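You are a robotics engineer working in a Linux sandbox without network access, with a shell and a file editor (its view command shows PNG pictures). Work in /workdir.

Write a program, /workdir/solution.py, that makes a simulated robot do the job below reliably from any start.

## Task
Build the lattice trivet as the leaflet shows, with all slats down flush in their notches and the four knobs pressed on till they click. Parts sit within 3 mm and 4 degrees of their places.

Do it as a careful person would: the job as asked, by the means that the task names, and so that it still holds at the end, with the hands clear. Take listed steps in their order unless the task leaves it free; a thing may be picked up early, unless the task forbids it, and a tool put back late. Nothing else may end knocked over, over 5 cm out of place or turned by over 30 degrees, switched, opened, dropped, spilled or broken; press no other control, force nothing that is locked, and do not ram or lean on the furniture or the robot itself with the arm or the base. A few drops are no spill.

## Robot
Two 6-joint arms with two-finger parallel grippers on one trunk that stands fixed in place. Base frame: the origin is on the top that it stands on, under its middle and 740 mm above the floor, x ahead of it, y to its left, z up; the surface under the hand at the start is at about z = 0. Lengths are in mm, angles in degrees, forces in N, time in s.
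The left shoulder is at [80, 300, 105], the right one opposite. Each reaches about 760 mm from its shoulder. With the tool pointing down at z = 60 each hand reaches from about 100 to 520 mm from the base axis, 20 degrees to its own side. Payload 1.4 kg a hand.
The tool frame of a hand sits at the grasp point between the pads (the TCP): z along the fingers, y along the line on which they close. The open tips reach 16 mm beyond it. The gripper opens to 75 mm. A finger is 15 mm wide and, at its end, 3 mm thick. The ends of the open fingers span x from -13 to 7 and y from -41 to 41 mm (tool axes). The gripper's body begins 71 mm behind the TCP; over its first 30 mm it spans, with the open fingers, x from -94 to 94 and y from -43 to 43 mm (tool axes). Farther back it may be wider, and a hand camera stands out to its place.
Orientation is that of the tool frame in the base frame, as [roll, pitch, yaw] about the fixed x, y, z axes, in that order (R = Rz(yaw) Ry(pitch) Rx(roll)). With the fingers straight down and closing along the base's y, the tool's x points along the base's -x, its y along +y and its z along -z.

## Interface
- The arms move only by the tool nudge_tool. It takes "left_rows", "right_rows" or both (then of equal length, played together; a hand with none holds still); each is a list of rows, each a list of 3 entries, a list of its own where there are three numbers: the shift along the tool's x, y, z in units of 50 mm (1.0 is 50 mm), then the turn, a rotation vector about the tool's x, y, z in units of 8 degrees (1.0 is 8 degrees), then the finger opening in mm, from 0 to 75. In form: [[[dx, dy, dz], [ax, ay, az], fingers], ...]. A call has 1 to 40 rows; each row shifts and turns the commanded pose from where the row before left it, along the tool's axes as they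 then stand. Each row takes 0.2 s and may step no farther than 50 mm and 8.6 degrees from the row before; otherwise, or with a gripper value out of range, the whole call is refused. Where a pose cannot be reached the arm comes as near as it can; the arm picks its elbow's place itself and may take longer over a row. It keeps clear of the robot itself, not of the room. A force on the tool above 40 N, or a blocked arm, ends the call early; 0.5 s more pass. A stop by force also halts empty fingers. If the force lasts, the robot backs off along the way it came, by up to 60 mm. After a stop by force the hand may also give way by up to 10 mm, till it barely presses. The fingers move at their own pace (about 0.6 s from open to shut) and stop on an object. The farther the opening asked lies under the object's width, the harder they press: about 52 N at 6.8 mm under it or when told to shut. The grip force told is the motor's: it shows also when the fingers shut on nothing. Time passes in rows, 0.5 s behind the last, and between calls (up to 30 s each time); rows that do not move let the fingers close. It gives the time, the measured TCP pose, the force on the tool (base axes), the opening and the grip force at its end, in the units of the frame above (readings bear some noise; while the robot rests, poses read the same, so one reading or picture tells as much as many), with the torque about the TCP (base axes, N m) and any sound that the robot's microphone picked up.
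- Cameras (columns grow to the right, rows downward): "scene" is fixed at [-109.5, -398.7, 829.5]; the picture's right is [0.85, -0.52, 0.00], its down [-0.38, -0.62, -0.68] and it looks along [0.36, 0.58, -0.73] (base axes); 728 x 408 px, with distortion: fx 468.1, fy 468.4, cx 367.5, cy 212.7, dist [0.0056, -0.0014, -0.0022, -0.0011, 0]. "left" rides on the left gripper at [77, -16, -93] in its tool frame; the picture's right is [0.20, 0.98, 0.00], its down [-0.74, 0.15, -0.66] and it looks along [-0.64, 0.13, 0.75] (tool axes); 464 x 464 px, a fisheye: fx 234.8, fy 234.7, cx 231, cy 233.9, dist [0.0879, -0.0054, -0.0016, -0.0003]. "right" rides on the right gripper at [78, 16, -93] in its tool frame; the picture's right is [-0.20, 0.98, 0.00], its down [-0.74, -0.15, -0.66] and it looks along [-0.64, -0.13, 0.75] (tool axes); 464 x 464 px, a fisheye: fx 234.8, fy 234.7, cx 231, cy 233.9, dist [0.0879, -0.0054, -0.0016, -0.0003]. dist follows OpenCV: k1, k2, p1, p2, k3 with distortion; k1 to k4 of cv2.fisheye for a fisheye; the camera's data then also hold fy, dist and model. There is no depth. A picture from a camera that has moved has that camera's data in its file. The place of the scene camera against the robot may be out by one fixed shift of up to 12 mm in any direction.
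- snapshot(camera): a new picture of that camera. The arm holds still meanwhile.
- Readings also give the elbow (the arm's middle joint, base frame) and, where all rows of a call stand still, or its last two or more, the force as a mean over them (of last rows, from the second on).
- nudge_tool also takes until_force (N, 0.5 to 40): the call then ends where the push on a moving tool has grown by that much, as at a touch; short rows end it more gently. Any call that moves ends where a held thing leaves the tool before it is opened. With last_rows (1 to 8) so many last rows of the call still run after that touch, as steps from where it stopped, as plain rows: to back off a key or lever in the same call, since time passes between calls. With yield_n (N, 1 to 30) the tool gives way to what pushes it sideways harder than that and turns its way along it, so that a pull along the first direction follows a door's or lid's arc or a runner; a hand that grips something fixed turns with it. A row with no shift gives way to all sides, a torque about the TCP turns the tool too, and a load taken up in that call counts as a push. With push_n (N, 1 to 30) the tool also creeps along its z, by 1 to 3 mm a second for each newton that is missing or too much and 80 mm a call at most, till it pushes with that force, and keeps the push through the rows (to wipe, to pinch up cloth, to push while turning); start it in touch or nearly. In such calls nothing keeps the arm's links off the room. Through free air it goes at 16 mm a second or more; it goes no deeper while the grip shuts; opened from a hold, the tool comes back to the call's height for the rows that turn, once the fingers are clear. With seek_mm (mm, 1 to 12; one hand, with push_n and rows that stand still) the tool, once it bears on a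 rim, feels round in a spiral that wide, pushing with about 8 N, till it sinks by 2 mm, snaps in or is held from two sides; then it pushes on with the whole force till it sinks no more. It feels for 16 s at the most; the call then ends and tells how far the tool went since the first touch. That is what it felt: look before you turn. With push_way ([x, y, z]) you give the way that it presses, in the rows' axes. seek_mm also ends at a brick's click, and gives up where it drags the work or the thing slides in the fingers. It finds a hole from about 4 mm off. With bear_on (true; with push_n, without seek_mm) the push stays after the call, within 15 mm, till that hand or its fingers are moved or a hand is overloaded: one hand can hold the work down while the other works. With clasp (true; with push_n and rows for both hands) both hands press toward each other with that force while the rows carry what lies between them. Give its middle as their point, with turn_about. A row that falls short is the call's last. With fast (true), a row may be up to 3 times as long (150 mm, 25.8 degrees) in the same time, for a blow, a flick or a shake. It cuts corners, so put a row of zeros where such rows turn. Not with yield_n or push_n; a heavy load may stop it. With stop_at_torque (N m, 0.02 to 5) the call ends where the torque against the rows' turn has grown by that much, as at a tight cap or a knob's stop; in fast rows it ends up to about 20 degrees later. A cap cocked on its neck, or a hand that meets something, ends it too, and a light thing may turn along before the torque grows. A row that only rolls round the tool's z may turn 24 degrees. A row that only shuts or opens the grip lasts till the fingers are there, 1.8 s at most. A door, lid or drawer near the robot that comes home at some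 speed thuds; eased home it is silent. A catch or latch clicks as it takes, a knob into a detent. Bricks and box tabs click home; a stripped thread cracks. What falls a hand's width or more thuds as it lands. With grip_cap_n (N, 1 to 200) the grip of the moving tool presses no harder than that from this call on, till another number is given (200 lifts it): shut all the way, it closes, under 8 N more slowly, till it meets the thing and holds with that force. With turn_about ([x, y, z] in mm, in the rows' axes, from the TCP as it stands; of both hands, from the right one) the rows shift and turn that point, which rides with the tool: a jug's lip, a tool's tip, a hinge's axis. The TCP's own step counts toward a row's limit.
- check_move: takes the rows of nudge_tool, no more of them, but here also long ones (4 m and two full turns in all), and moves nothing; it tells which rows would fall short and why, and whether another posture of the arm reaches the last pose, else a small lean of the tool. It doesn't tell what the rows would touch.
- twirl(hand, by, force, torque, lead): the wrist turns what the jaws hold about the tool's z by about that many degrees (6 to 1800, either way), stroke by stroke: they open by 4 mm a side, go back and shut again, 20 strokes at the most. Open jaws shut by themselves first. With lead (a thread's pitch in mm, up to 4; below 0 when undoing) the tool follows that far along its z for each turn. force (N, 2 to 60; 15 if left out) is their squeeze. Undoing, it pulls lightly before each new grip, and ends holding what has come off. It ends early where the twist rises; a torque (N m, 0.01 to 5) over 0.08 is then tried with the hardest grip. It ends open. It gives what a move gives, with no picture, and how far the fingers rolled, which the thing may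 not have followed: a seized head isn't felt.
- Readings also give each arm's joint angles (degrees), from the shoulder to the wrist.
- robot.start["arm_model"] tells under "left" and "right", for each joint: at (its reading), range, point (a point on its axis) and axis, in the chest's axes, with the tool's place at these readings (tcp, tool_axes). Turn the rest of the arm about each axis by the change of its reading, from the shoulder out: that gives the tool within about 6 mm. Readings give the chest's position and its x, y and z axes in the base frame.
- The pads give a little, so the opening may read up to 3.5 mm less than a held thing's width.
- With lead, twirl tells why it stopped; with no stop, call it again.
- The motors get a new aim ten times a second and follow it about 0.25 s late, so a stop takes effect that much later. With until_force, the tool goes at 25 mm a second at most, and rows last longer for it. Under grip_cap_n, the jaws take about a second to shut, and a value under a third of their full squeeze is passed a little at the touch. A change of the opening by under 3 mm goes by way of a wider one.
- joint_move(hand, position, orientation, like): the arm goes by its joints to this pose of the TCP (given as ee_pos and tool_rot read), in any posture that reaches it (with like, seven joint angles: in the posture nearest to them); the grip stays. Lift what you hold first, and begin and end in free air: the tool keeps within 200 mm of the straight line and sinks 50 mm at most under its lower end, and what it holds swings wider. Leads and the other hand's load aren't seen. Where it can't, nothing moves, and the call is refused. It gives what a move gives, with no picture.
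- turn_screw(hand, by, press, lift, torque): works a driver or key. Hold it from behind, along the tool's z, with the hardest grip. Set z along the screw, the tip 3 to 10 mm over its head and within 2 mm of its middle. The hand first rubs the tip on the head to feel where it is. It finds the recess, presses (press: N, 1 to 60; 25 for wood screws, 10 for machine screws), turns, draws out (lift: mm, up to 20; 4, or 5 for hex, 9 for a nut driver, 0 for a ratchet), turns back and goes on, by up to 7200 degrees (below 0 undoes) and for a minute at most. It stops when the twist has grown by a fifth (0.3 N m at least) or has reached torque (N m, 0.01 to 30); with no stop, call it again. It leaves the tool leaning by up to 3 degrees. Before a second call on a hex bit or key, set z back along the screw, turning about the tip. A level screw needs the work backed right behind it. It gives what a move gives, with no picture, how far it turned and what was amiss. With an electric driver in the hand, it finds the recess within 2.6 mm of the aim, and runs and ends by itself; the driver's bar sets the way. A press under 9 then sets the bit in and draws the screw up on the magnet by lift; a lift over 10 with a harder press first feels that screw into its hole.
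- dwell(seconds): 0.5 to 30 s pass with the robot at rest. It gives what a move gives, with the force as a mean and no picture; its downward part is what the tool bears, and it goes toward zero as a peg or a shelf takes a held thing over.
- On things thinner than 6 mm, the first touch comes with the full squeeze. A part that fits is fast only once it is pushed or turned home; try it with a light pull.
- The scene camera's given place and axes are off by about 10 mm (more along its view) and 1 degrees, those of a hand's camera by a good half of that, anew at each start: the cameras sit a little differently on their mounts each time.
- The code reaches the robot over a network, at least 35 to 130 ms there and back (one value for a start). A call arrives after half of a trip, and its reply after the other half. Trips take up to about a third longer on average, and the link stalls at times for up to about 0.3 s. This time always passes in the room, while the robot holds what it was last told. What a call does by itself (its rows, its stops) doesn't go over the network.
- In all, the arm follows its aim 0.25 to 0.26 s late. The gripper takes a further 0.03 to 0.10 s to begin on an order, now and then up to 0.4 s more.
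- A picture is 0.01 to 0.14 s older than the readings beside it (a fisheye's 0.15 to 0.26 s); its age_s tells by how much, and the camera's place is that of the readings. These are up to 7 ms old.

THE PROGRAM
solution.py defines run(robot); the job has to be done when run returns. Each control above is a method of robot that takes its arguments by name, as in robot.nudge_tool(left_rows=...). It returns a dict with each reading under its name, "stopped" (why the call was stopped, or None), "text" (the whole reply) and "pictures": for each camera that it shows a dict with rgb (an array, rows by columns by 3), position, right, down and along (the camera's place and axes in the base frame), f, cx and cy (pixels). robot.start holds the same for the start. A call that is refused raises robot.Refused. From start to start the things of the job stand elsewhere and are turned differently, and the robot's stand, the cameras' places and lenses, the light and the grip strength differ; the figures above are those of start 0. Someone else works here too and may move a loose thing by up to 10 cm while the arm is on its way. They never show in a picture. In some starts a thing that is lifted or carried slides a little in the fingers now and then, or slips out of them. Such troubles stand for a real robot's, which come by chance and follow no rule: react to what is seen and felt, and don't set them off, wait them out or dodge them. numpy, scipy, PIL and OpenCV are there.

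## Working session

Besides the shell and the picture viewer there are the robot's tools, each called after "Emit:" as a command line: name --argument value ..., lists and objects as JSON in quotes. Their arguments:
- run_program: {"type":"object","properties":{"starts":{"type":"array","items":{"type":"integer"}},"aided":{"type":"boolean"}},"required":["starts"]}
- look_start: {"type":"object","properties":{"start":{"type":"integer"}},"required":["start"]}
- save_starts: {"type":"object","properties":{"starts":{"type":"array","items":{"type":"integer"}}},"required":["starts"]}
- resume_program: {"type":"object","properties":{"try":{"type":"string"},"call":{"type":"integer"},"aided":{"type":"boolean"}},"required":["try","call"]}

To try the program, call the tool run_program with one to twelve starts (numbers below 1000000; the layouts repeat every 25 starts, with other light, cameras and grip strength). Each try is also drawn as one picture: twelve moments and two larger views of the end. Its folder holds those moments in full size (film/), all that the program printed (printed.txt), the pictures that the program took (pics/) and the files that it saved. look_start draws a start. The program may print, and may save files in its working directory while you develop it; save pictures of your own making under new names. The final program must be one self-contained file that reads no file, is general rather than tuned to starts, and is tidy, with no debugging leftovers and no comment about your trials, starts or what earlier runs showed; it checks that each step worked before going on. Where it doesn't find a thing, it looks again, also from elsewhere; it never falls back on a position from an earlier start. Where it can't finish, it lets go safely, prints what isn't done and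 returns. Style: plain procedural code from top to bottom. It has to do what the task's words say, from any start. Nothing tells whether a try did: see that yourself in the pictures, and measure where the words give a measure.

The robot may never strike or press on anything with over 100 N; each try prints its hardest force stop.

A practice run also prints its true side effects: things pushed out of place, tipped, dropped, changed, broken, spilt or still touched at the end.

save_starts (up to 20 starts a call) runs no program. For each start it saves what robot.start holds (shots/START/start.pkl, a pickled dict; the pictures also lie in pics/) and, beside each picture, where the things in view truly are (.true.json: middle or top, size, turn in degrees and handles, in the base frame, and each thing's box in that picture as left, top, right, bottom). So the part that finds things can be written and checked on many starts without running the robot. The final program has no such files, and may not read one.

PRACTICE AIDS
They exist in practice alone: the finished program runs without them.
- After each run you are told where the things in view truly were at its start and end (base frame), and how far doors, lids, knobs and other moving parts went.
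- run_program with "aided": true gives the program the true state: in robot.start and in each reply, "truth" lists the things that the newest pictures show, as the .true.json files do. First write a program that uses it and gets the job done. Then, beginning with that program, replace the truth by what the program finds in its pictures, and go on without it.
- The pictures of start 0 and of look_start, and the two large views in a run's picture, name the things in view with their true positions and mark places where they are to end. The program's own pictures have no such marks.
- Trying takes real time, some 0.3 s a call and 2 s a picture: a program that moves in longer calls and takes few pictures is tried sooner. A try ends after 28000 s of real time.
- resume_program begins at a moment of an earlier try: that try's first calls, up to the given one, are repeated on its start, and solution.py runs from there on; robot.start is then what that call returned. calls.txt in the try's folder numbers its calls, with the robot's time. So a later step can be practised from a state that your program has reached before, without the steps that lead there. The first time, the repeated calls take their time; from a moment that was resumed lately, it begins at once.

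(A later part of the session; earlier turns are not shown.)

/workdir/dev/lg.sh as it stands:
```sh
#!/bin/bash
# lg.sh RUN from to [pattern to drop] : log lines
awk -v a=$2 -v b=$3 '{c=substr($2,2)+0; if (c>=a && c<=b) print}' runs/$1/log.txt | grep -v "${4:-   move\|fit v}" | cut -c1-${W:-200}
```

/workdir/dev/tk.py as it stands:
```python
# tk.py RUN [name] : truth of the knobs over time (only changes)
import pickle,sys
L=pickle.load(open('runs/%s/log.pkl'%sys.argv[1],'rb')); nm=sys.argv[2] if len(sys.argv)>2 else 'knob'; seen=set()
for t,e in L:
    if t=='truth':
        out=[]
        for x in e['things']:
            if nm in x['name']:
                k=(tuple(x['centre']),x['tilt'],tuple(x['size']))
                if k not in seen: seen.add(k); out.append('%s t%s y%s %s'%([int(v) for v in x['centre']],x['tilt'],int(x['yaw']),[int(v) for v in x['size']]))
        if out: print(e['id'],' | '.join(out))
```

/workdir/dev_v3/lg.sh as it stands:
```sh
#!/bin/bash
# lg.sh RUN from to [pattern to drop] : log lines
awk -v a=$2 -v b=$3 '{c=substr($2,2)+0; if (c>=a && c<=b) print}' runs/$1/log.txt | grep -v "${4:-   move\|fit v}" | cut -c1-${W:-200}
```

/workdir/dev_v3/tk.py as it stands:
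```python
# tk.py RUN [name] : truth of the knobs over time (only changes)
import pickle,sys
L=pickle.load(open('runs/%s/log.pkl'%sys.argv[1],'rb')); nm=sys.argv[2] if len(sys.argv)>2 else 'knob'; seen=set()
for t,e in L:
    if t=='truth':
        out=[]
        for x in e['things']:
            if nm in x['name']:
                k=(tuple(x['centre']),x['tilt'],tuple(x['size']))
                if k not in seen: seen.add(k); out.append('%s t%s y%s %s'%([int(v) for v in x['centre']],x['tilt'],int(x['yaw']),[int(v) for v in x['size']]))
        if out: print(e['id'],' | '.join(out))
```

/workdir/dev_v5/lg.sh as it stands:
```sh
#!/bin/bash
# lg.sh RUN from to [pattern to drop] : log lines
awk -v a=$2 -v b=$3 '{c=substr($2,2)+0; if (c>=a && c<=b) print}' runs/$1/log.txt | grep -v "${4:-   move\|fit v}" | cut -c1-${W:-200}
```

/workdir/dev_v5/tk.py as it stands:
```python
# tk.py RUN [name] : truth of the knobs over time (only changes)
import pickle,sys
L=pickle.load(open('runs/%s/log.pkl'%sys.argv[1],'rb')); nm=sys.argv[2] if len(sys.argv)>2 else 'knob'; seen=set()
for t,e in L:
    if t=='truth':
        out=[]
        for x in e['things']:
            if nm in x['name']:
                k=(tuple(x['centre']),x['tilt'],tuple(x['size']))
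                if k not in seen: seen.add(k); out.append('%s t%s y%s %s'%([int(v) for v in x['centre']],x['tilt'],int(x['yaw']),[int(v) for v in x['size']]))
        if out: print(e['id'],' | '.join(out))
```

Emit:
run_program --starts '[100,101,102,104,106,135,113,115,120,121,122,123]' --aided true

```text
start 100: the program ran to its end; ended at 911 s after 489 calls; force stops 0; side effects: none; picture: runs/021_start100/film.png
truly, at the start (base frame, mm): trivet frame middle [246.0, 233.0, 18.0], turned -95.0 degrees; long slat middle [111.0, 503.0, 10.0], turned -90.0 degrees; long slat middle [175.0, 542.0, 10.0], turned -104.0 degrees; long slat middle [259.0, 546.0, 10.0], turned -80.0 degrees; long slat middle [313.0, 512.0, 10.0], turned -90.0 degrees; short slat middle [238.0, -76.0, 10.0], turned -3.0 degrees; short slat middle [272.0, 66.0, 10.0], turned 6.0 degrees; short slat middle [272.0, 12.0, 10.0], turned -1.0 degrees; short slat middle [272.0, -138.0, 10.0], turned -4.0 degrees; short slat middle [258.0, -28.0, 10.0], turned -5.0 degrees; corner knob middle [435.0, 531.0, 11.0], turned 125.0 degrees; corner knob middle [434.0, 429.0, 11.0], turned 57.0 degrees; corner knob middle [359.0, 482.0, 11.0], turned 67.0 degrees; corner knob middle [349.0, 429.0, 11.0], turned 111.0 degrees; tall glass middle [618.0, -279.0, 75.0], turned -70.0 degrees; art brush middle [627.0, -261.0, 125.0], turned 25.0 degrees
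truly, at the end (base frame, mm): trivet frame middle [247.0, 232.0, 18.0], turned -95.0 degrees; long slat middle [265.0, 230.0, 18.0], turned 85.0 degrees; long slat middle [301.0, 227.0, 18.0], turned 85.0 degrees; long slat middle [193.0, 236.0, 18.0], turned -95.0 degrees; long slat middle [229.0, 233.0, 18.0], turned -95.0 degrees; short slat middle [253.0, 307.0, 18.0], turned -5.0 degrees; short slat middle [243.0, 194.0, 18.0], turned -5.0 degrees; short slat middle [241.0, 156.0, 18.0], turned -5.0 degrees; short slat middle [250.0, 270.0, 18.0], turned 175.0 degrees; short slat middle [247.0, 232.0, 18.0], turned -5.0 degrees; corner knob middle [147.0, 126.0, 39.0], turned 131.0 degrees; corner knob middle [328.0, 110.0, 39.0], turned 2.0 degrees; corner knob middle [348.0, 338.0, 39.0], turned 43.0 degrees; corner knob middle [166.0, 353.0, 39.0], turned 153.0 degrees

start 101: the program ran to its end; ended at 1075 s after 563 calls; force stops 0; side effects: none; picture: runs/021_start101/film.png
truly, at the start (base frame, mm): trivet frame middle [322.0, 195.0, 18.0], turned -137.0 degrees; long slat middle [394.0, 498.0, 10.0], turned -157.0 degrees; long slat middle [508.0, 470.0, 10.0], turned -126.0 degrees; long slat middle [530.0, 378.0, 10.0], turned -132.0 degrees; long slat middle [600.0, 384.0, 10.0], turned -131.0 degrees; short slat middle [108.0, 6.0, 10.0], turned -43.0 degrees; short slat middle [219.0, 68.0, 10.0], turned -48.0 degrees; short slat middle [208.0, 34.0, 10.0], turned -45.0 degrees; short slat middle [170.0, -158.0, 10.0], turned -40.0 degrees; short slat middle [214.0, -39.0, 10.0], turned -52.0 degrees; corner knob middle [712.0, 337.0, 11.0], turned 34.0 degrees; corner knob middle [613.0, 330.0, 11.0],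 turned 47.0 degrees; corner knob middle [583.0, 291.0, 11.0], turned 44.0 degrees; corner knob middle [548.0, 235.0, 11.0], turned 52.0 degrees; art brush middle [258.0, -416.0, 125.0], turned -20.0 degrees; art brush middle [261.0, -429.0, 126.0], turned -17.0 degrees
truly, at the end (base frame, mm): trivet frame middle [322.0, 195.0, 18.0], turned -137.0 degrees; long slat middle [359.0, 155.0, 18.0], turned -137.0 degrees; long slat middle [334.0, 182.0, 18.0], turned -137.0 degrees; long slat middle [310.0, 208.0, 18.0], turned -137.0 degrees; long slat middle [286.0, 235.0, 18.0], turned -137.0 degrees; short slat middle [378.0, 246.0, 18.0], turned -47.0 degrees; short slat middle [294.0, 169.0, 18.0], turned -47.0 degrees; short slat middle [322.0, 195.0, 18.0], turned -47.0 degrees; short slat middle [350.0, 221.0, 18.0], turned -47.0 degrees; short slat middle [266.0, 144.0, 18.0], turned -47.0 degrees; corner knob middle [177.0, 185.0, 39.0], turned 103.0 degrees; corner knob middle [300.0, 51.0, 39.0], turned -39.0 degrees; corner knob middle [468.0, 205.0, 39.0], turned 14.0 degrees; corner knob middle [345.0, 339.0, 39.0], turned 87.0 degrees; art brush middle [258.0, -416.0, 125.0], turned -20.0 degrees; art brush middle [261.0, -429.0, 126.0], turned -17.0 degrees

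start 102: the program ran to its end; ended at 834 s after 454 calls; force stops 0; side effects: none; picture: runs/021_start102/film.png
truly, at the start (base frame, mm): trivet frame middle [344.0, 180.0, 18.0], turned -132.0 degrees; long slat middle [398.0, 487.0, 10.0], turned -134.0 degrees; long slat middle [481.0, 457.0, 10.0], turned -121.0 degrees; long slat middle [521.0, 406.0, 10.0], turned -137.0 degrees; long slat middle [583.0, 384.0, 10.0], turned -137.0 degrees; short slat middle [140.0, -15.0, 10.0], turned -39.0 degrees; short slat middle [243.0, 56.0, 10.0], turned -43.0 degrees; short slat middle [212.0, 16.0, 10.0], turned -41.0 degrees; short slat middle [129.0, -105.0, 10.0], turned -60.0 degrees; short slat middle [177.0, 3.0, 10.0], turned -45.0 degrees; corner knob middle [683.0, 353.0, 11.0], turned 28.0 degrees; corner knob middle [672.0, 302.0, 11.0], turned 52.0 degrees; corner knob middle [612.0, 300.0, 11.0], turned 62.0 degrees; corner knob middle [528.0, 231.0, 11.0], turned 35.0 degrees; tall glass middle [240.0, -422.0, 75.0], turned -115.0 degrees; leaflet middle [629.0, 38.0, 133.0], turned -126.0 degrees
truly, at the end (base frame, mm): trivet frame middle [344.0, 181.0, 18.0], turned -132.0 degrees; long slat middle [384.0, 145.0, 18.0], turned -132.0 degrees; long slat middle [357.0, 169.0, 18.0], turned -132.0 degrees; long slat middle [330.0, 193.0, 18.0], turned -132.0 degrees; long slat middle [303.0, 217.0, 18.0], turned -132.0 degrees; short slat middle [394.0, 237.0, 18.0], turned -42.0 degrees; short slat middle [369.0, 209.0, 18.0], turned -42.0 degrees; short slat middle [293.0, 124.0, 18.0], turned -42.0 degrees; short slat middle [319.0, 152.0, 18.0], turned -42.0 degrees; short slat middle [344.0, 181.0,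 18.0], turned -42.0 degrees; corner knob middle [336.0, 35.0, 39.0], turned -45.0 degrees; corner knob middle [200.0, 156.0, 39.0], turned 104.0 degrees; corner knob middle [488.0, 205.0, 39.0], turned 32.0 degrees; corner knob middle [352.0, 326.0, 39.0], turned 46.0 degrees; art brush middle [258.0, -416.0, 125.0], turned -20.0 degrees; art brush middle [261.0, -429.0, 126.0], turned -17.0 degrees

start 104: the program ran to its end; ended at 1024 s after 541 calls; force stops 0; side effects: none; picture: runs/021_start104/film.png
truly, at the start (base frame, mm): trivet frame middle [375.0, 175.0, 18.0], turned -137.0 degrees; long slat middle [381.0, 410.0, 10.0], turned -149.0 degrees; long slat middle [517.0, 452.0, 10.0], turned -131.0 degrees; long slat middle [530.0, 410.0, 10.0], turned -134.0 degrees; long slat middle [601.0, 403.0, 10.0], turned -138.0 degrees; short slat middle [70.0, 54.0, 10.0], turned -51.0 degrees; short slat middle [262.0, 47.0, 10.0], turned -48.0 degrees; short slat middle [220.0, 17.0, 10.0], turned -39.0 degrees; short slat middle [209.0, -154.0, 10.0], turned -12.0 degrees; short slat middle [177.0, 3.0, 10.0], turned -45.0 degrees; corner knob middle [636.0, 367.0, 11.0], turned 22.0 degrees; corner knob middle [685.0, 253.0, 11.0], turned 48.0 degrees; corner knob middle [578.0, 308.0, 11.0], turned 41.0 degrees; corner knob middle [485.0, 299.0, 11.0], turned 26.0 degrees; art brush middle [258.0, -416.0, 125.0], turned -20.0 degrees; art brush middle [261.0, -429.0, 126.0], turned -17.0 degrees
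truly, at the end (base frame, mm): trivet frame middle [374.0, 176.0, 18.0], turned -138.0 degrees; long slat middle [411.0, 137.0, 18.0], turned -138.0 degrees; long slat middle [386.0, 163.0, 18.0], turned -138.0 degrees; long slat middle [362.0, 190.0, 18.0], turned -138.0 degrees; long slat middle [338.0, 216.0, 18.0], turned -138.0 degrees; short slat middle [430.0, 227.0, 18.0], turned -48.0 degrees; short slat middle [346.0, 151.0, 18.0], turned -48.0 degrees; short slat middle [318.0, 125.0, 18.0], turned -48.0 degrees; short slat middle [402.0, 202.0, 18.0], turned -48.0 degrees; short slat middle [374.0, 176.0, 18.0], turned -48.0 degrees; corner knob middle [352.0, 32.0, 39.0], turned -22.0 degrees; corner knob middle [229.0, 166.0, 39.0], turned 103.0 degrees; corner knob middle [397.0, 320.0, 39.0], turned -3.0 degrees; corner knob middle [520.0, 186.0, 39.0], turned 15.0 degrees; art brush middle [258.0, -416.0, 125.0], turned -20.0 degrees; art brush middle [261.0, -429.0, 126.0], turned -17.0 degrees

start 106: the program ran to its end; ended at 730 s after 386 calls; force stops 0; side effects: none; picture: runs/021_start106/film.png
truly, at the start (base frame, mm): trivet frame middle [289.0, 221.0, 18.0], turned -84.0 degrees; long slat middle [107.0, 492.0, 10.0], turned -74.0 degrees; long slat middle [214.0, 512.0, 10.0], turned -85.0 degrees; long slat middle [271.0, 521.0, 10.0], turned -94.0 degrees; long slat middle [327.0, 529.0, 10.0], turned -88.0 degrees; short slat middle [239.0, -77.0, 10.0], turned -3.0 degrees; short slat middle [286.0, 52.0, 10.0], turned -1.0 degrees; short slat middle [283.0, 11.0, 10.0], turned 3.0 degrees; short slat middle [300.0, -160.0, 10.0], turned -16.0 degrees; short slat middle [260.0, -36.0, 10.0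], turned 1.0 degrees; corner knob middle [442.0, 543.0, 11.0], turned 76.0 degrees; corner knob middle [429.0, 387.0, 11.0], turned 56.0 degrees; corner knob middle [402.0, 466.0, 11.0], turned 59.0 degrees; corner knob middle [433.0, 298.0, 11.0], turned 120.0 degrees; tall glass middle [618.0, -279.0, 75.0], turned -70.0 degrees; art brush middle [631.0, -296.0, 126.0], turned -52.0 degrees
truly, at the end (base frame, mm): trivet frame middle [289.0, 221.0, 18.0], turned -84.0 degrees; long slat middle [343.0, 226.0, 18.0], turned 96.0 degrees; long slat middle [236.0, 215.0, 18.0], turned 96.0 degrees; long slat middle [272.0, 219.0, 18.0], turned 96.0 degrees; long slat middle [308.0, 223.0, 18.0], turned 96.0 degrees; short slat middle [297.0, 145.0, 18.0], turned 6.0 degrees; short slat middle [286.0, 259.0, 18.0], turned 6.0 degrees; short slat middle [282.0, 296.0, 18.0], turned 6.0 degrees; short slat middle [293.0, 183.0, 18.0], turned 6.0 degrees; short slat middle [289.0, 221.0, 18.0], turned 6.0 degrees; corner knob middle [210.0, 98.0, 39.0], turned -10.0 degrees; corner knob middle [187.0, 325.0, 39.0], turned 7.0 degrees; corner knob middle [391.0, 117.0, 39.0], turned 11.0 degrees; corner knob middle [368.0, 343.0, 39.0], turned 43.0 degrees; leaflet middle [568.0, 250.0, 133.0], turned -90.0 degrees

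start 135: the program ran to its end; ended at 908 s after 485 calls; force stops 0; side effects: none; picture: runs/021_start135/film.png
truly, at the start (base frame, mm): trivet frame middle [235.0, 132.0, 18.0], turned -80.0 degrees; long slat middle [151.0, 432.0, 10.0], turned -91.0 degrees; long slat middle [217.0, 448.0, 10.0], turned -84.0 degrees; long slat middle [264.0, 429.0, 10.0], turned -87.0 degrees; long slat middle [307.0, 441.0, 10.0], turned -93.0 degrees; short slat middle [385.0, -178.0, 10.0], turned -3.0 degrees; short slat middle [225.0, -37.0, 10.0], turned -3.0 degrees; short slat middle [265.0, -79.0, 10.0], turned 3.0 degrees; short slat middle [300.0, -224.0, 10.0], turned 0.0 degrees; short slat middle [309.0, -125.0, 10.0], turned -2.0 degrees; corner knob middle [352.0, 495.0, 11.0], turned 119.0 degrees; corner knob middle [355.0, 410.0, 11.0], turned 106.0 degrees; corner knob middle [363.0, 355.0, 11.0], turned 90.0 degrees; corner knob middle [351.0, 313.0, 11.0], turned 87.0 degrees; art brush middle [627.0, -361.0, 125.0], turned 25.0 degrees; tall glass middle [618.0, -379.0, 75.0], turned -70.0 degrees
truly, at the end (base frame, mm): trivet frame middle [234.0, 131.0, 18.0], turned -81.0 degrees; long slat middle [287.0, 140.0, 18.0], turned 99.0 degrees; long slat middle [181.0, 122.0, 18.0], turned 99.0 degrees; long slat middle [216.0, 128.0, 18.0], turned 99.0 degrees; long slat middle [252.0, 134.0, 18.0], turned 99.0 degrees; short slat middle [247.0, 56.0, 18.0], turned 10.0 degrees; short slat middle [228.0, 169.0, 18.0], turned 9.0 degrees; short slat middle [222.0, 206.0, 18.0], turned 9.0 degrees; short slat middle [240.0, 94.0, 18.0], turned 9.0 degrees; short slat middle [234.0, 131.0, 18.0], turned 9.0 degrees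; corner knob middle [343.0, 34.0, 39.0], turned 37.0 degrees; corner knob middle [305.0, 259.0, 39.0], turned -20.0 degrees; leaflet middle [534.0, 200.0, 133.0], turned -78.0 degrees

start 113: the program ran to its end; ended at 1118 s after 614 calls; force stops 0; side effects: none; picture: runs/021_start113/film.png
truly, at the start (base frame, mm): trivet frame middle [335.0, 194.0, 18.0], turned -127.0 degrees; long slat middle [457.0, 491.0, 10.0], turned -104.0 degrees; long slat middle [531.0, 416.0, 10.0], turned -135.0 degrees; long slat middle [549.0, 384.0, 10.0], turned -136.0 degrees; long slat middle [612.0, 381.0, 10.0], turned -139.0 degrees; short slat middle [103.0, 10.0, 10.0], turned -46.0 degrees; short slat middle [237.0, 53.0, 10.0], turned -43.0 degrees; short slat middle [223.0, 15.0, 10.0], turned -44.0 degrees; short slat middle [149.0, -149.0, 10.0], turned -73.0 degrees; short slat middle [190.0, -23.0, 10.0], turned -45.0 degrees; corner knob middle [728.0, 277.0, 11.0], turned 59.0 degrees; corner knob middle [642.0, 297.0, 11.0], turned 52.0 degrees; corner knob middle [646.0, 217.0, 11.0], turned 12.0 degrees; corner knob middle [546.0, 162.0, 11.0], turned 31.0 degrees; art brush middle [258.0, -416.0, 125.0], turned -20.0 degrees; art brush middle [261.0, -429.0, 126.0], turned -17.0 degrees
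truly, at the end (base frame, mm): trivet frame middle [336.0, 191.0, 18.0], turned -127.0 degrees; long slat middle [379.0, 159.0, 18.0], turned -127.0 degrees; long slat middle [350.0, 180.0, 18.0], turned -127.0 degrees; long slat middle [321.0, 202.0, 18.0], turned -127.0 degrees; long slat middle [292.0, 224.0, 18.0], turned 53.0 degrees; short slat middle [381.0, 252.0, 18.0], turned -37.0 degrees; short slat middle [313.0, 161.0, 18.0], turned -37.0 degrees; short slat middle [290.0, 130.0, 18.0], turned -37.0 degrees; short slat middle [359.0, 222.0, 18.0], turned -37.0 degrees; short slat middle [336.0, 191.0, 18.0], turned -37.0 degrees; corner knob middle [195.0, 155.0, 39.0], turned -135.0 degrees; corner knob middle [477.0, 228.0, 39.0], turned 21.0 degrees; corner knob middle [340.0, 46.0, 39.0], turned -158.0 degrees; corner knob middle [331.0, 337.0, 39.0], turned 169.0 degrees; art brush middle [258.0, -416.0, 125.0], turned -20.0 degrees; art brush middle [261.0, -429.0, 126.0], turned -17.0 degrees

start 115: the program ran to its end; ended at 902 s after 455 calls; force stops 0; side effects: none; picture: runs/021_start115/film.png
truly, at the start (base frame, mm): trivet frame middle [242.0, 129.0, 18.0], turned -94.0 degrees; long slat middle [169.0, 415.0, 10.0], turned -91.0 degrees; long slat middle [228.0, 403.0, 10.0], turned -84.0 degrees; long slat middle [269.0, 412.0, 10.0], turned -90.0 degrees; long slat middle [297.0, 444.0, 10.0], turned -90.0 degrees; short slat middle [256.0, -173.0, 10.0], turned 4.0 degrees; short slat middle [293.0, -32.0, 10.0], turned -5.0 degrees; short slat middle [236.0, -82.0, 10.0], turned -7.0 degrees; short slat middle [267.0, -234.0, 10.0], turned -7.0 degrees; short slat middle [259.0, -125.0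, 10.0], turned -1.0 degrees; corner knob middle [366.0, 459.0, 11.0], turned 92.0 degrees; corner knob middle [368.0, 411.0, 11.0], turned 118.0 degrees; corner knob middle [370.0, 368.0, 11.0], turned 89.0 degrees; corner knob middle [342.0, 329.0, 11.0], turned 92.0 degrees; art brush middle [627.0, -361.0, 125.0], turned 25.0 degrees; tall glass middle [618.0, -379.0, 75.0], turned -70.0 degrees
truly, at the end (base frame, mm): trivet frame middle [242.0, 129.0, 18.0], turned -94.0 degrees; long slat middle [188.0, 132.0, 18.0], turned 86.0 degrees; long slat middle [296.0, 125.0, 18.0], turned 86.0 degrees; long slat middle [260.0, 128.0, 18.0], turned 86.0 degrees; long slat middle [224.0, 130.0, 18.0], turned 86.0 degrees; short slat middle [247.0, 205.0, 18.0], turned -4.0 degrees; short slat middle [240.0, 91.0, 18.0], turned -4.0 degrees; short slat middle [237.0, 53.0, 18.0], turned -4.0 degrees; short slat middle [244.0, 167.0, 18.0], turned 176.0 degrees; short slat middle [242.0, 129.0, 18.0], turned -4.0 degrees; corner knob middle [159.0, 248.0, 39.0], turned 53.0 degrees; corner knob middle [144.0, 21.0, 39.0], turned -60.0 degrees; corner knob middle [326.0, 9.0, 39.0], turned -41.0 degrees; leaflet middle [544.0, 249.0, 133.0], turned -79.0 degrees

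start 120: the program ran to its end; ended at 1150 s after 648 calls; force stops 0; side effects: none; picture: runs/021_start120/film.png
truly, at the start (base frame, mm): trivet frame middle [387.0, 161.0, 18.0], turned -135.0 degrees; long slat middle [325.0, 434.0, 10.0], turned -107.0 degrees; long slat middle [411.0, 380.0, 10.0], turned -138.0 degrees; long slat middle [527.0, 420.0, 10.0], turned -135.0 degrees; long slat middle [670.0, 280.0, 10.0], turned -135.0 degrees; short slat middle [123.0, -7.0, 10.0], turned -53.0 degrees; short slat middle [159.0, 140.0, 10.0], turned -47.0 degrees; short slat middle [228.0, 15.0, 10.0], turned -49.0 degrees; short slat middle [160.0, -129.0, 10.0], turned -43.0 degrees; short slat middle [179.0, -2.0, 10.0], turned -45.0 degrees; corner knob middle [716.0, 241.0, 11.0], turned 58.0 degrees; corner knob middle [643.0, 168.0, 11.0], turned 66.0 degrees; corner knob middle [601.0, 145.0, 11.0], turned 51.0 degrees; corner knob middle [568.0, 278.0, 11.0], turned 56.0 degrees; art brush middle [258.0, -416.0, 125.0], turned -20.0 degrees; art brush middle [261.0, -429.0, 126.0], turned -17.0 degrees
truly, at the end (base frame, mm): trivet frame middle [397.0, 155.0, 18.0], turned -135.0 degrees; long slat middle [435.0, 117.0, 18.0], turned -135.0 degrees; long slat middle [410.0, 142.0, 18.0], turned -135.0 degrees; long slat middle [385.0, 168.0, 18.0], turned -135.0 degrees; long slat middle [359.0, 193.0, 18.0], turned -135.0 degrees; short slat middle [451.0, 209.0, 18.0], turned -45.0 degrees; short slat middle [424.0, 182.0, 18.0], turned -45.0 degrees; short slat middle [344.0, 101.0, 18.0], turned -45.0 degrees; short slat middle [370.0, 128.0, 18.0], turned -45.0 degrees; short slat middle [398.0, 155.0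, 18.0], turned -45.0 degrees; corner knob middle [252.0, 139.0, 39.0], turned 102.0 degrees; corner knob middle [381.0, 10.0, 39.0], turned 50.0 degrees; corner knob middle [542.0, 171.0, 39.0], turned 41.0 degrees; corner knob middle [414.0, 300.0, 39.0], turned 139.0 degrees; art brush middle [258.0, -416.0, 125.0], turned -20.0 degrees; art brush middle [261.0, -429.0, 126.0], turned -17.0 degrees

start 121: the program ran to its end; ended at 1034 s after 580 calls; force stops 0; side effects: none; picture: runs/021_start121/film.png
truly, at the start (base frame, mm): trivet frame middle [296.0, 124.0, 18.0], turned -92.0 degrees; long slat middle [149.0, 314.0, 10.0], turned -87.0 degrees; long slat middle [210.0, 448.0, 10.0], turned -98.0 degrees; long slat middle [271.0, 403.0, 10.0], turned -95.0 degrees; long slat middle [328.0, 397.0, 10.0], turned -91.0 degrees; short slat middle [253.0, -165.0, 10.0], turned 1.0 degrees; short slat middle [307.0, -34.0, 10.0], turned -4.0 degrees; short slat middle [291.0, -80.0, 10.0], turned 5.0 degrees; short slat middle [229.0, -236.0, 10.0], turned -22.0 degrees; short slat middle [244.0, -128.0, 10.0], turned -1.0 degrees; corner knob middle [415.0, 478.0, 11.0], turned 115.0 degrees; corner knob middle [399.0, 416.0, 11.0], turned 78.0 degrees; corner knob middle [401.0, 342.0, 11.0], turned 77.0 degrees; corner knob middle [394.0, 295.0, 11.0], turned 77.0 degrees; leaflet middle [540.0, 188.0, 133.0], turned -89.0 degrees; tall glass middle [618.0, -379.0, 75.0], turned -70.0 degrees
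truly, at the end (base frame, mm): trivet frame middle [296.0, 124.0, 18.0], turned -92.0 degrees; long slat middle [50.0, 607.0, 10.0], turned 33.0 degrees; long slat middle [278.0, 125.0, 18.0], turned 88.0 degrees; long slat middle [242.0, 126.0, 18.0], turned 88.0 degrees; long slat middle [314.0, 124.0, 18.0], turned 88.0 degrees; short slat middle [253.0, -165.0, 10.0], turned 1.0 degrees; short slat middle [307.0, -34.0, 10.0], turned -4.0 degrees; short slat middle [291.0, -80.0, 10.0], turned 5.0 degrees; short slat middle [244.0, -128.0, 10.0], turned -1.0 degrees; corner knob middle [415.0, 478.0, 11.0], turned 115.0 degrees; corner knob middle [399.0, 416.0, 11.0], turned 78.0 degrees; corner knob middle [401.0, 342.0, 11.0], turned 77.0 degrees; corner knob middle [394.0, 295.0, 11.0], turned 77.0 degrees; leaflet middle [540.0, 188.0, 133.0], turned -89.0 degrees

start 122: the program ran to its end; ended at 773 s after 420 calls; force stops 0; side effects: none; picture: runs/021_start122/film.png
truly, at the start (base frame, mm): trivet frame middle [343.0, 202.0, 18.0], turned -131.0 degrees; long slat middle [380.0, 481.0, 10.0], turned -118.0 degrees; long slat middle [527.0, 424.0, 10.0], turned -137.0 degrees; long slat middle [485.0, 455.0, 10.0], turned -137.0 degrees; long slat middle [575.0, 408.0, 10.0], turned -129.0 degrees; short slat middle [147.0, -14.0, 10.0], turned -48.0 degrees; short slat middle [210.0, 93.0, 10.0], turned -48.0 degrees; short slat middle [234.0, 10.0, 10.0], turned -43.0 degrees; short slat middle [132.0, -89.0, 10.0], turned -63.0 degrees; short slat middle [185.0, 6.0, 10.0], turned -49.0 degrees; corner knob middle [713.0, 313.0, 11.0], turned 57.0 degrees; corner knob middle [504.0, 268.0, 11.0], turned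 55.0 degrees; corner knob middle [581.0, 308.0, 11.0], turned 8.0 degrees; corner knob middle [542.0, 239.0, 11.0], turned 31.0 degrees; art brush middle [258.0, -416.0, 125.0], turned -20.0 degrees; art brush middle [261.0, -429.0, 126.0], turned -17.0 degrees
truly, at the end (base frame, mm): trivet frame middle [344.0, 202.0, 18.0], turned -131.0 degrees; long slat middle [384.0, 167.0, 18.0], turned -131.0 degrees; long slat middle [330.0, 214.0, 18.0], turned -131.0 degrees; long slat middle [357.0, 190.0, 18.0], turned -131.0 degrees; long slat middle [302.0, 237.0, 18.0], turned -131.0 degrees; short slat middle [393.0, 260.0, 18.0], turned -41.0 degrees; short slat middle [319.0, 173.0, 18.0], turned -40.0 degrees; short slat middle [294.0, 144.0, 18.0], turned -41.0 degrees; short slat middle [368.0, 231.0, 18.0], turned -40.0 degrees; short slat middle [344.0, 202.0, 18.0], turned -41.0 degrees; corner knob middle [200.0, 174.0, 39.0], turned 107.0 degrees; corner knob middle [487.0, 229.0, 39.0], turned 27.0 degrees; corner knob middle [349.0, 348.0, 39.0], turned -94.0 degrees; corner knob middle [339.0, 56.0, 39.0], turned 32.0 degrees; art brush middle [258.0, -416.0, 125.0], turned -20.0 degrees; art brush middle [261.0, -429.0, 126.0], turned -17.0 degrees

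start 123: the program ran to its end; ended at 844 s after 459 calls; force stops 0; side effects: none; picture: runs/021_start123/film.png
truly, at the start (base frame, mm): trivet frame middle [327.0, 196.0, 18.0], turned -140.0 degrees; long slat middle [477.0, 452.0, 10.0], turned -131.0 degrees; long slat middle [507.0, 408.0, 10.0], turned -138.0 degrees; long slat middle [581.0, 409.0, 10.0], turned -135.0 degrees; long slat middle [622.0, 269.0, 10.0], turned -133.0 degrees; short slat middle [185.0, -58.0, 10.0], turned -42.0 degrees; short slat middle [204.0, 84.0, 10.0], turned -47.0 degrees; short slat middle [208.0, 34.0, 10.0], turned -45.0 degrees; short slat middle [146.0, -136.0, 10.0], turned -28.0 degrees; short slat middle [141.0, 36.0, 10.0], turned -45.0 degrees; corner knob middle [659.0, 366.0, 11.0], turned 62.0 degrees; corner knob middle [497.0, 269.0, 11.0], turned 14.0 degrees; corner knob middle [577.0, 339.0, 11.0], turned 18.0 degrees; corner knob middle [552.0, 291.0, 11.0], turned 33.0 degrees; art brush middle [258.0, -416.0, 125.0], turned -20.0 degrees; art brush middle [261.0, -429.0, 126.0], turned -17.0 degrees
truly, at the end (base frame, mm): trivet frame middle [328.0, 196.0, 18.0], turned -140.0 degrees; long slat middle [362.0, 154.0, 18.0], turned -140.0 degrees; long slat middle [339.0, 182.0, 18.0], turned -140.0 degrees; long slat middle [316.0, 210.0, 18.0], turned -140.0 degrees; long slat middle [293.0, 237.0, 18.0], turned -140.0 degrees; short slat middle [386.0, 244.0, 18.0], turned -50.0 degrees; short slat middle [298.0, 172.0, 18.0], turned -50.0 degrees; short slat middle [269.0, 147.0, 18.0], turned -50.0 degrees; short slat middle [357.0, 220.0, 18.0], turned -50.0 degrees; short slat middle [327.0, 196.0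, 18.0], turned -50.0 degrees; corner knob middle [182.0, 193.0, 39.0], turned 46.0 degrees; corner knob middle [473.0, 199.0, 39.0], turned 6.0 degrees; corner knob middle [298.0, 53.0, 39.0], turned -87.0 degrees; corner knob middle [357.0, 339.0, 39.0], turned 147.0 degrees; art brush middle [258.0, -416.0, 125.0], turned -20.0 degrees; art brush middle [261.0, -429.0, 126.0], turned -17.0 degrees
```

```bash
cd /workdir; for d in runs/021_start*; do echo $d $(grep -c BUILT $d/log.txt) $(tail -2 $d/log.txt | head -1 | cut -c1-80); grep -h "part: \|STOP\|Error" $d/log.txt | cut -c1-150; done
```

```text
runs/021_start100 13 911 c489 The trivet is built.
 242 c124 long part: no long part is in sight and within reach
 852 c460 knob part: the knob part has gone
runs/021_start101 13 1074 c563 The trivet is built.
1002 c526 knob part: the knob does not go onto its pin
runs/021_start102 13 834 c454 The trivet is built.
 480 c265    STOP stopped in row 11 (left hand): the held thing left the tool; the commanded pose is now the measured one
 480 c266 red part: the move was cut short: stopped in row 11 (left hand): the held thing left the tool; the commanded pose is now the measured one
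runs/021_start104 13 1024 c541 The trivet is built.
runs/021_start106 13 730 c386 The trivet is built.
runs/021_start113 13 1118 c614 The trivet is built.
 488 c270    STOP stopped in row 8 (left hand): the held thing left the tool; the commanded pose is now the measured one
 489 c271 pale part: the move was cut short: stopped in row 8 (left hand): the held thing left the tool; the commanded pose is now the measured one
runs/021_start115 13 902 c455 The trivet is built.
runs/021_start120 13 1150 c648 The trivet is built.
 749 c432 red part: the red part has gone
 814 c470 red part: the part cannot reach its place as it is held
runs/021_start121 3 1034 c580 Not done: 1 long, 3 pale, 2 red, 4 knob
 130 c63 long part: the long part has gone
 233 c115 long part: no long part is in sight and within reach
 325 c163 long part: no long part is in sight and within reach
 403 c209 long part: no long part is in sight and within reach
 482 c255 long part: no long part is in sight and within reach
 554 c298 long part: no long part is in sight and within reach
 632 c344 long part: no long part is in sight and within reach
 708 c390 long part: no long part is in sight and within reach
 793 c438 long part: no long part is in sight and within reach
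 865 c483 long part: no long part is in sight and within reach
 941 c529 long part: no long part is in sight and within reach
1026 c577 long part: no long part is in sight and within reach
runs/021_start122 13 773 c420 The trivet is built.
runs/021_start123 13 844 c459 The trivet is built.
runs/021_start135 13 908 c485 The trivet is built.
 576 c307    STOP stopped in row 11 (left hand): the held thing left the tool; the commanded pose is now the measured one
 577 c308 red part: the move was cut short: stopped in row 11 (left hand): the held thing left the tool; the commanded pose is now the measured one
```

```bash
cd /workdir; python3 dev/tk.py 021_start121 long | head -12 | cut -c1-220; W=175 dev/lg.sh 021_start121 30 165 '   move\|fit v\|colour\|MISS\|HEIGHT' | head -70
```

```text
7 [149, 314, 10] t0 y-87 [250, 12, 20] | [210, 448, 10] t0 y-98 [250, 12, 20] | [271, 403, 10] t0 y-95 [250, 12, 20] | [328, 397, 10] t0 y-91 [250, 12, 20]
40 [270, 404, 78] t0 y-95 [250, 12, 20]
44 [242, 129, 77] t2 y89 [250, 12, 20]
46 [242, 127, 42] t1 y88 [250, 12, 20]
48 [243, 128, 43] t0 y88 [250, 12, 20]
50 [242, 126, 42] t0 y88 [250, 12, 20]
53 [242, 126, 18] t0 y88 [250, 12, 20]
63 [365, 466, 10] t0 y-91 [250, 12, 20]
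74 [211, 450, 75] t0 y-98 [250, 12, 20]
78 [277, 123, 78] t0 y89 [250, 12, 20]
80 [279, 126, 43] t1 y88 [250, 12, 20]
82 [278, 125, 44] t1 y88 [250, 12, 20]
  50 c31    parts l(270,412,85)0.77 l(210,465,82)0.75 l(148,325,92)0.70 l(328,408,90)0.67 p(295,-80,7)0.65 p(255,-172,0)0.52 p(248,-128,0)0.50 r(308,-30,178)0.75 k(415,490,0)1
  50 c31 KNOWN left [ 0.19 -0.76  0.22 -0.13  2.17 -5.11 -0.8   0.45  0.22] cam [-6.76 -1.    1.68 -0.69 -0.16  0.14] frame (297,131,-92) leaflet (444,196,1) cpu 13.7
  50 c31 PLAN long left (270,412,85) x-19/l0 cost 4 True cpu 0.6
  69 c34    parts l(270,412,85)0.79 l(328,408,90)0.71 l(208,460,82)0.68 l(145,325,95)0.48 p(295,-80,7)0.65 p(255,-172,0)0.52 p(248,-128,0)0.50 r(308,-30,178)0.75 k(400,352,0)1
  69 c34 PLAN long left (271,413,85) x-19/l0 cost -19 True cpu 0.5
  79 c38    KEYS {'left_mean force': '[-0.51, 0.32, -0.13]', 'right_mean force': '[0.04, -0.38, 0.05]'}
  82 c40   HANGS [-21.    -0.06  21.77   0.31   1.79   0.13]
  82 c40 TAKEN long 11.3 [-0.17 -0.11 -0.4   0.31 -1.79  0.13]
 116 c58 PLACED long [ 0.02  0.05  0.2   0.17 -0.06 -0.03]
 116 c58 BUILT long
 116 c58 PLAN long left (328,408,90) x-19/l0 cost 7 True cpu 0.3
 125 c61    parts l(328,408,88)0.74 l(208,462,82)0.53 l(145,325,95)0.45 p(295,-80,7)0.65 p(255,-172,0)0.52 p(248,-128,0)0.50 r(308,-30,178)0.75 k(400,350,0)1.31 k(392,302,0)1.
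 125 c61 PLAN long left (328,405,89) x-19/l0 cost -18 True cpu 0.5
 130 c63 take TROUBLE the long part has gone
 130 c63 long part: the long part has gone
 133 c65    parts l(208,465,80)0.51 l(145,325,95)0.44 p(295,-80,7)0.65 p(255,-172,0)0.52 p(248,-128,0)0.50 r(308,-30,178)0.75 k(392,305,0)1.32 k(400,350,0)1.31 k(400,428,0)1.2
 133 c65 PLAN long left (208,465,80) x-19/l0 cost 13 True cpu 0.2
 138 c68    parts l(208,458,82)0.79 l(145,328,95)0.59 p(295,-80,7)0.65 p(255,-172,0)0.52 p(248,-128,0)0.50 r(308,-30,178)0.75 k(392,305,0)1.32 k(400,350,0)1.31 k(415,490,0)1.1
 138 c68 PLAN long left (208,458,82) x-19/l0 cost -19 True cpu 0.3
 150 c74   HANGS [-21.26   0.28  21.88  -0.3    1.28  -0.01]
 150 c74 TAKEN long 11.4 [-0.24 -0.16 -0.1  -0.3  -1.28 -0.01]
 180 c90 PLACED long [-0.    0.02 -0.01  0.11 -0.05 -0.04]
 180 c90 BUILT long
 180 c90 PLAN long left (145,328,95) x100/l4 cost 48 False cpu 0.2
 188 c93    parts l(145,328,92)0.71 p(295,-80,7)0.65 p(255,-172,0)0.52 p(248,-128,0)0.50 r(308,-30,178)0.75 k(392,305,0)1.32 k(400,350,0)1.31 k(415,490,0)1.19 k(398,428,0)1.19
 188 c93 PLAN long left (145,324,93) x100/l4 cost 18 False cpu 0.2
 200 c99   HANGS [97.23  0.31 19.51 -0.18  5.22 -0.16]
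 200 c99 TAKEN long 11.1 [-1.37 -0.51  0.34 -0.18 -1.22 -0.17]
 204 c102    parts p(295,-80,7)0.65 p(255,-172,0)0.52 p(248,-128,0)0.50 r(308,-30,178)0.75 k(392,305,0)1.32 k(400,350,0)1.31 k(415,490,0)1.19 k(398,428,0)1.19 cpu 1.1
 209 c105    parts p(295,-80,7)0.65 p(255,-172,0)0.52 p(248,-128,0)0.50 r(308,-30,178)0.75 k(392,305,0)1.32 k(400,350,0)1.31 k(415,490,0)1.19 k(398,428,0)1.19 cpu 0.9
 216 c108    parts p(295,-80,7)0.65 p(255,-172,0)0.52 p(248,-128,0)0.50 r(308,-30,178)0.75 k(392,305,0)1.32 k(400,350,0)1.31 k(415,490,0)1.19 k(398,428,0)1.19 cpu 0.8
 221 c111    parts p(295,-80,7)0.65 p(255,-172,0)0.52 p(248,-128,0)0.50 r(308,-30,178)0.75 k(392,305,0)1.32 k(400,350,0)1.31 k(415,490,0)1.19 k(398,428,0)1.19 cpu 0.9
 233 c115    parts p(295,-80,7)0.65 p(255,-172,0)0.52 p(248,-128,0)0.50 r(308,-30,178)0.75 k(392,305,0)1.32 k(400,350,0)1.31 k(415,490,0)1.19 k(398,428,0)1.19 cpu 1.1
 233 c115 PUT
 233 c115 plan_fetch TROUBLE no long part is in sight and within reach
 233 c115 long part: no long part is in sight and within reach
 233 c116    parts p(295,-80,7)0.65 p(255,-172,0)0.52 p(248,-128,0)0.50 r(308,-30,178)0.75 k(392,305,0)1.32 k(400,350,0)1.31 k(415,490,0)1.19 k(398,428,0)1.19 cpu 1.0
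 272 c140    parts l(365,480,90)0.73 p(295,-78,7)0.80 p(245,-128,2)0.58 p(260,-165,0)0.55 r(308,-30,175)0.93 r(232,-240,162)0.47 k(400,352,0)1.25 k(398,428,0)1.23 k(392,305,0)
 272 c140 KNOWN left [ 0.19 -0.82  0.31 -0.01  2.49 -4.89 -0.75  0.39  0.24] cam [-6.76 -1.    1.68 -0.69 -0.16  0.14] frame (298,130,-92) leaflet (446,196,2) cpu 7.5
 272 c140 PLAN long left (365,480,90) x-19/l0 cost 6 True cpu 0.1
 285 c143    parts l(362,480,88)0.72 p(295,-78,7)0.80 p(245,-128,2)0.58 p(260,-165,0)0.55 r(308,-30,175)0.93 r(232,-240,162)0.47 k(398,352,0)1.25 k(395,428,0)1.22 k(392,305,0)
 285 c143 PLAN long left (363,476,89) x-19/l0 cost -19 True cpu 0.2
 297 c149   HANGS [-19.5   -0.17  22.01   0.3    1.94   0.07]
 297 c149 TAKEN long 11.2 [ 1.27  0.03 -0.16  0.3  -1.94  0.07]
 325 c163 PLACED long [-0.29 -0.   -0.07  0.13  0.03 -0.04]
 325 c163 BUILT long
 325 c163 plan_fetch TROUBLE no long part is in sight and within reach
 325 c163 long part: no long part is in sight and within reach
 328 c165    parts p(295,-78,7)0.80 p(245,-128,2)0.58 p(260,-165,0)0.55 r(308,-30,175)0.93 r(232,-240,162)0.47 k(398,352,0)1.25 k(395,428,0)1.24 k(392,305,0)1.21 k(410,488,0)1
```

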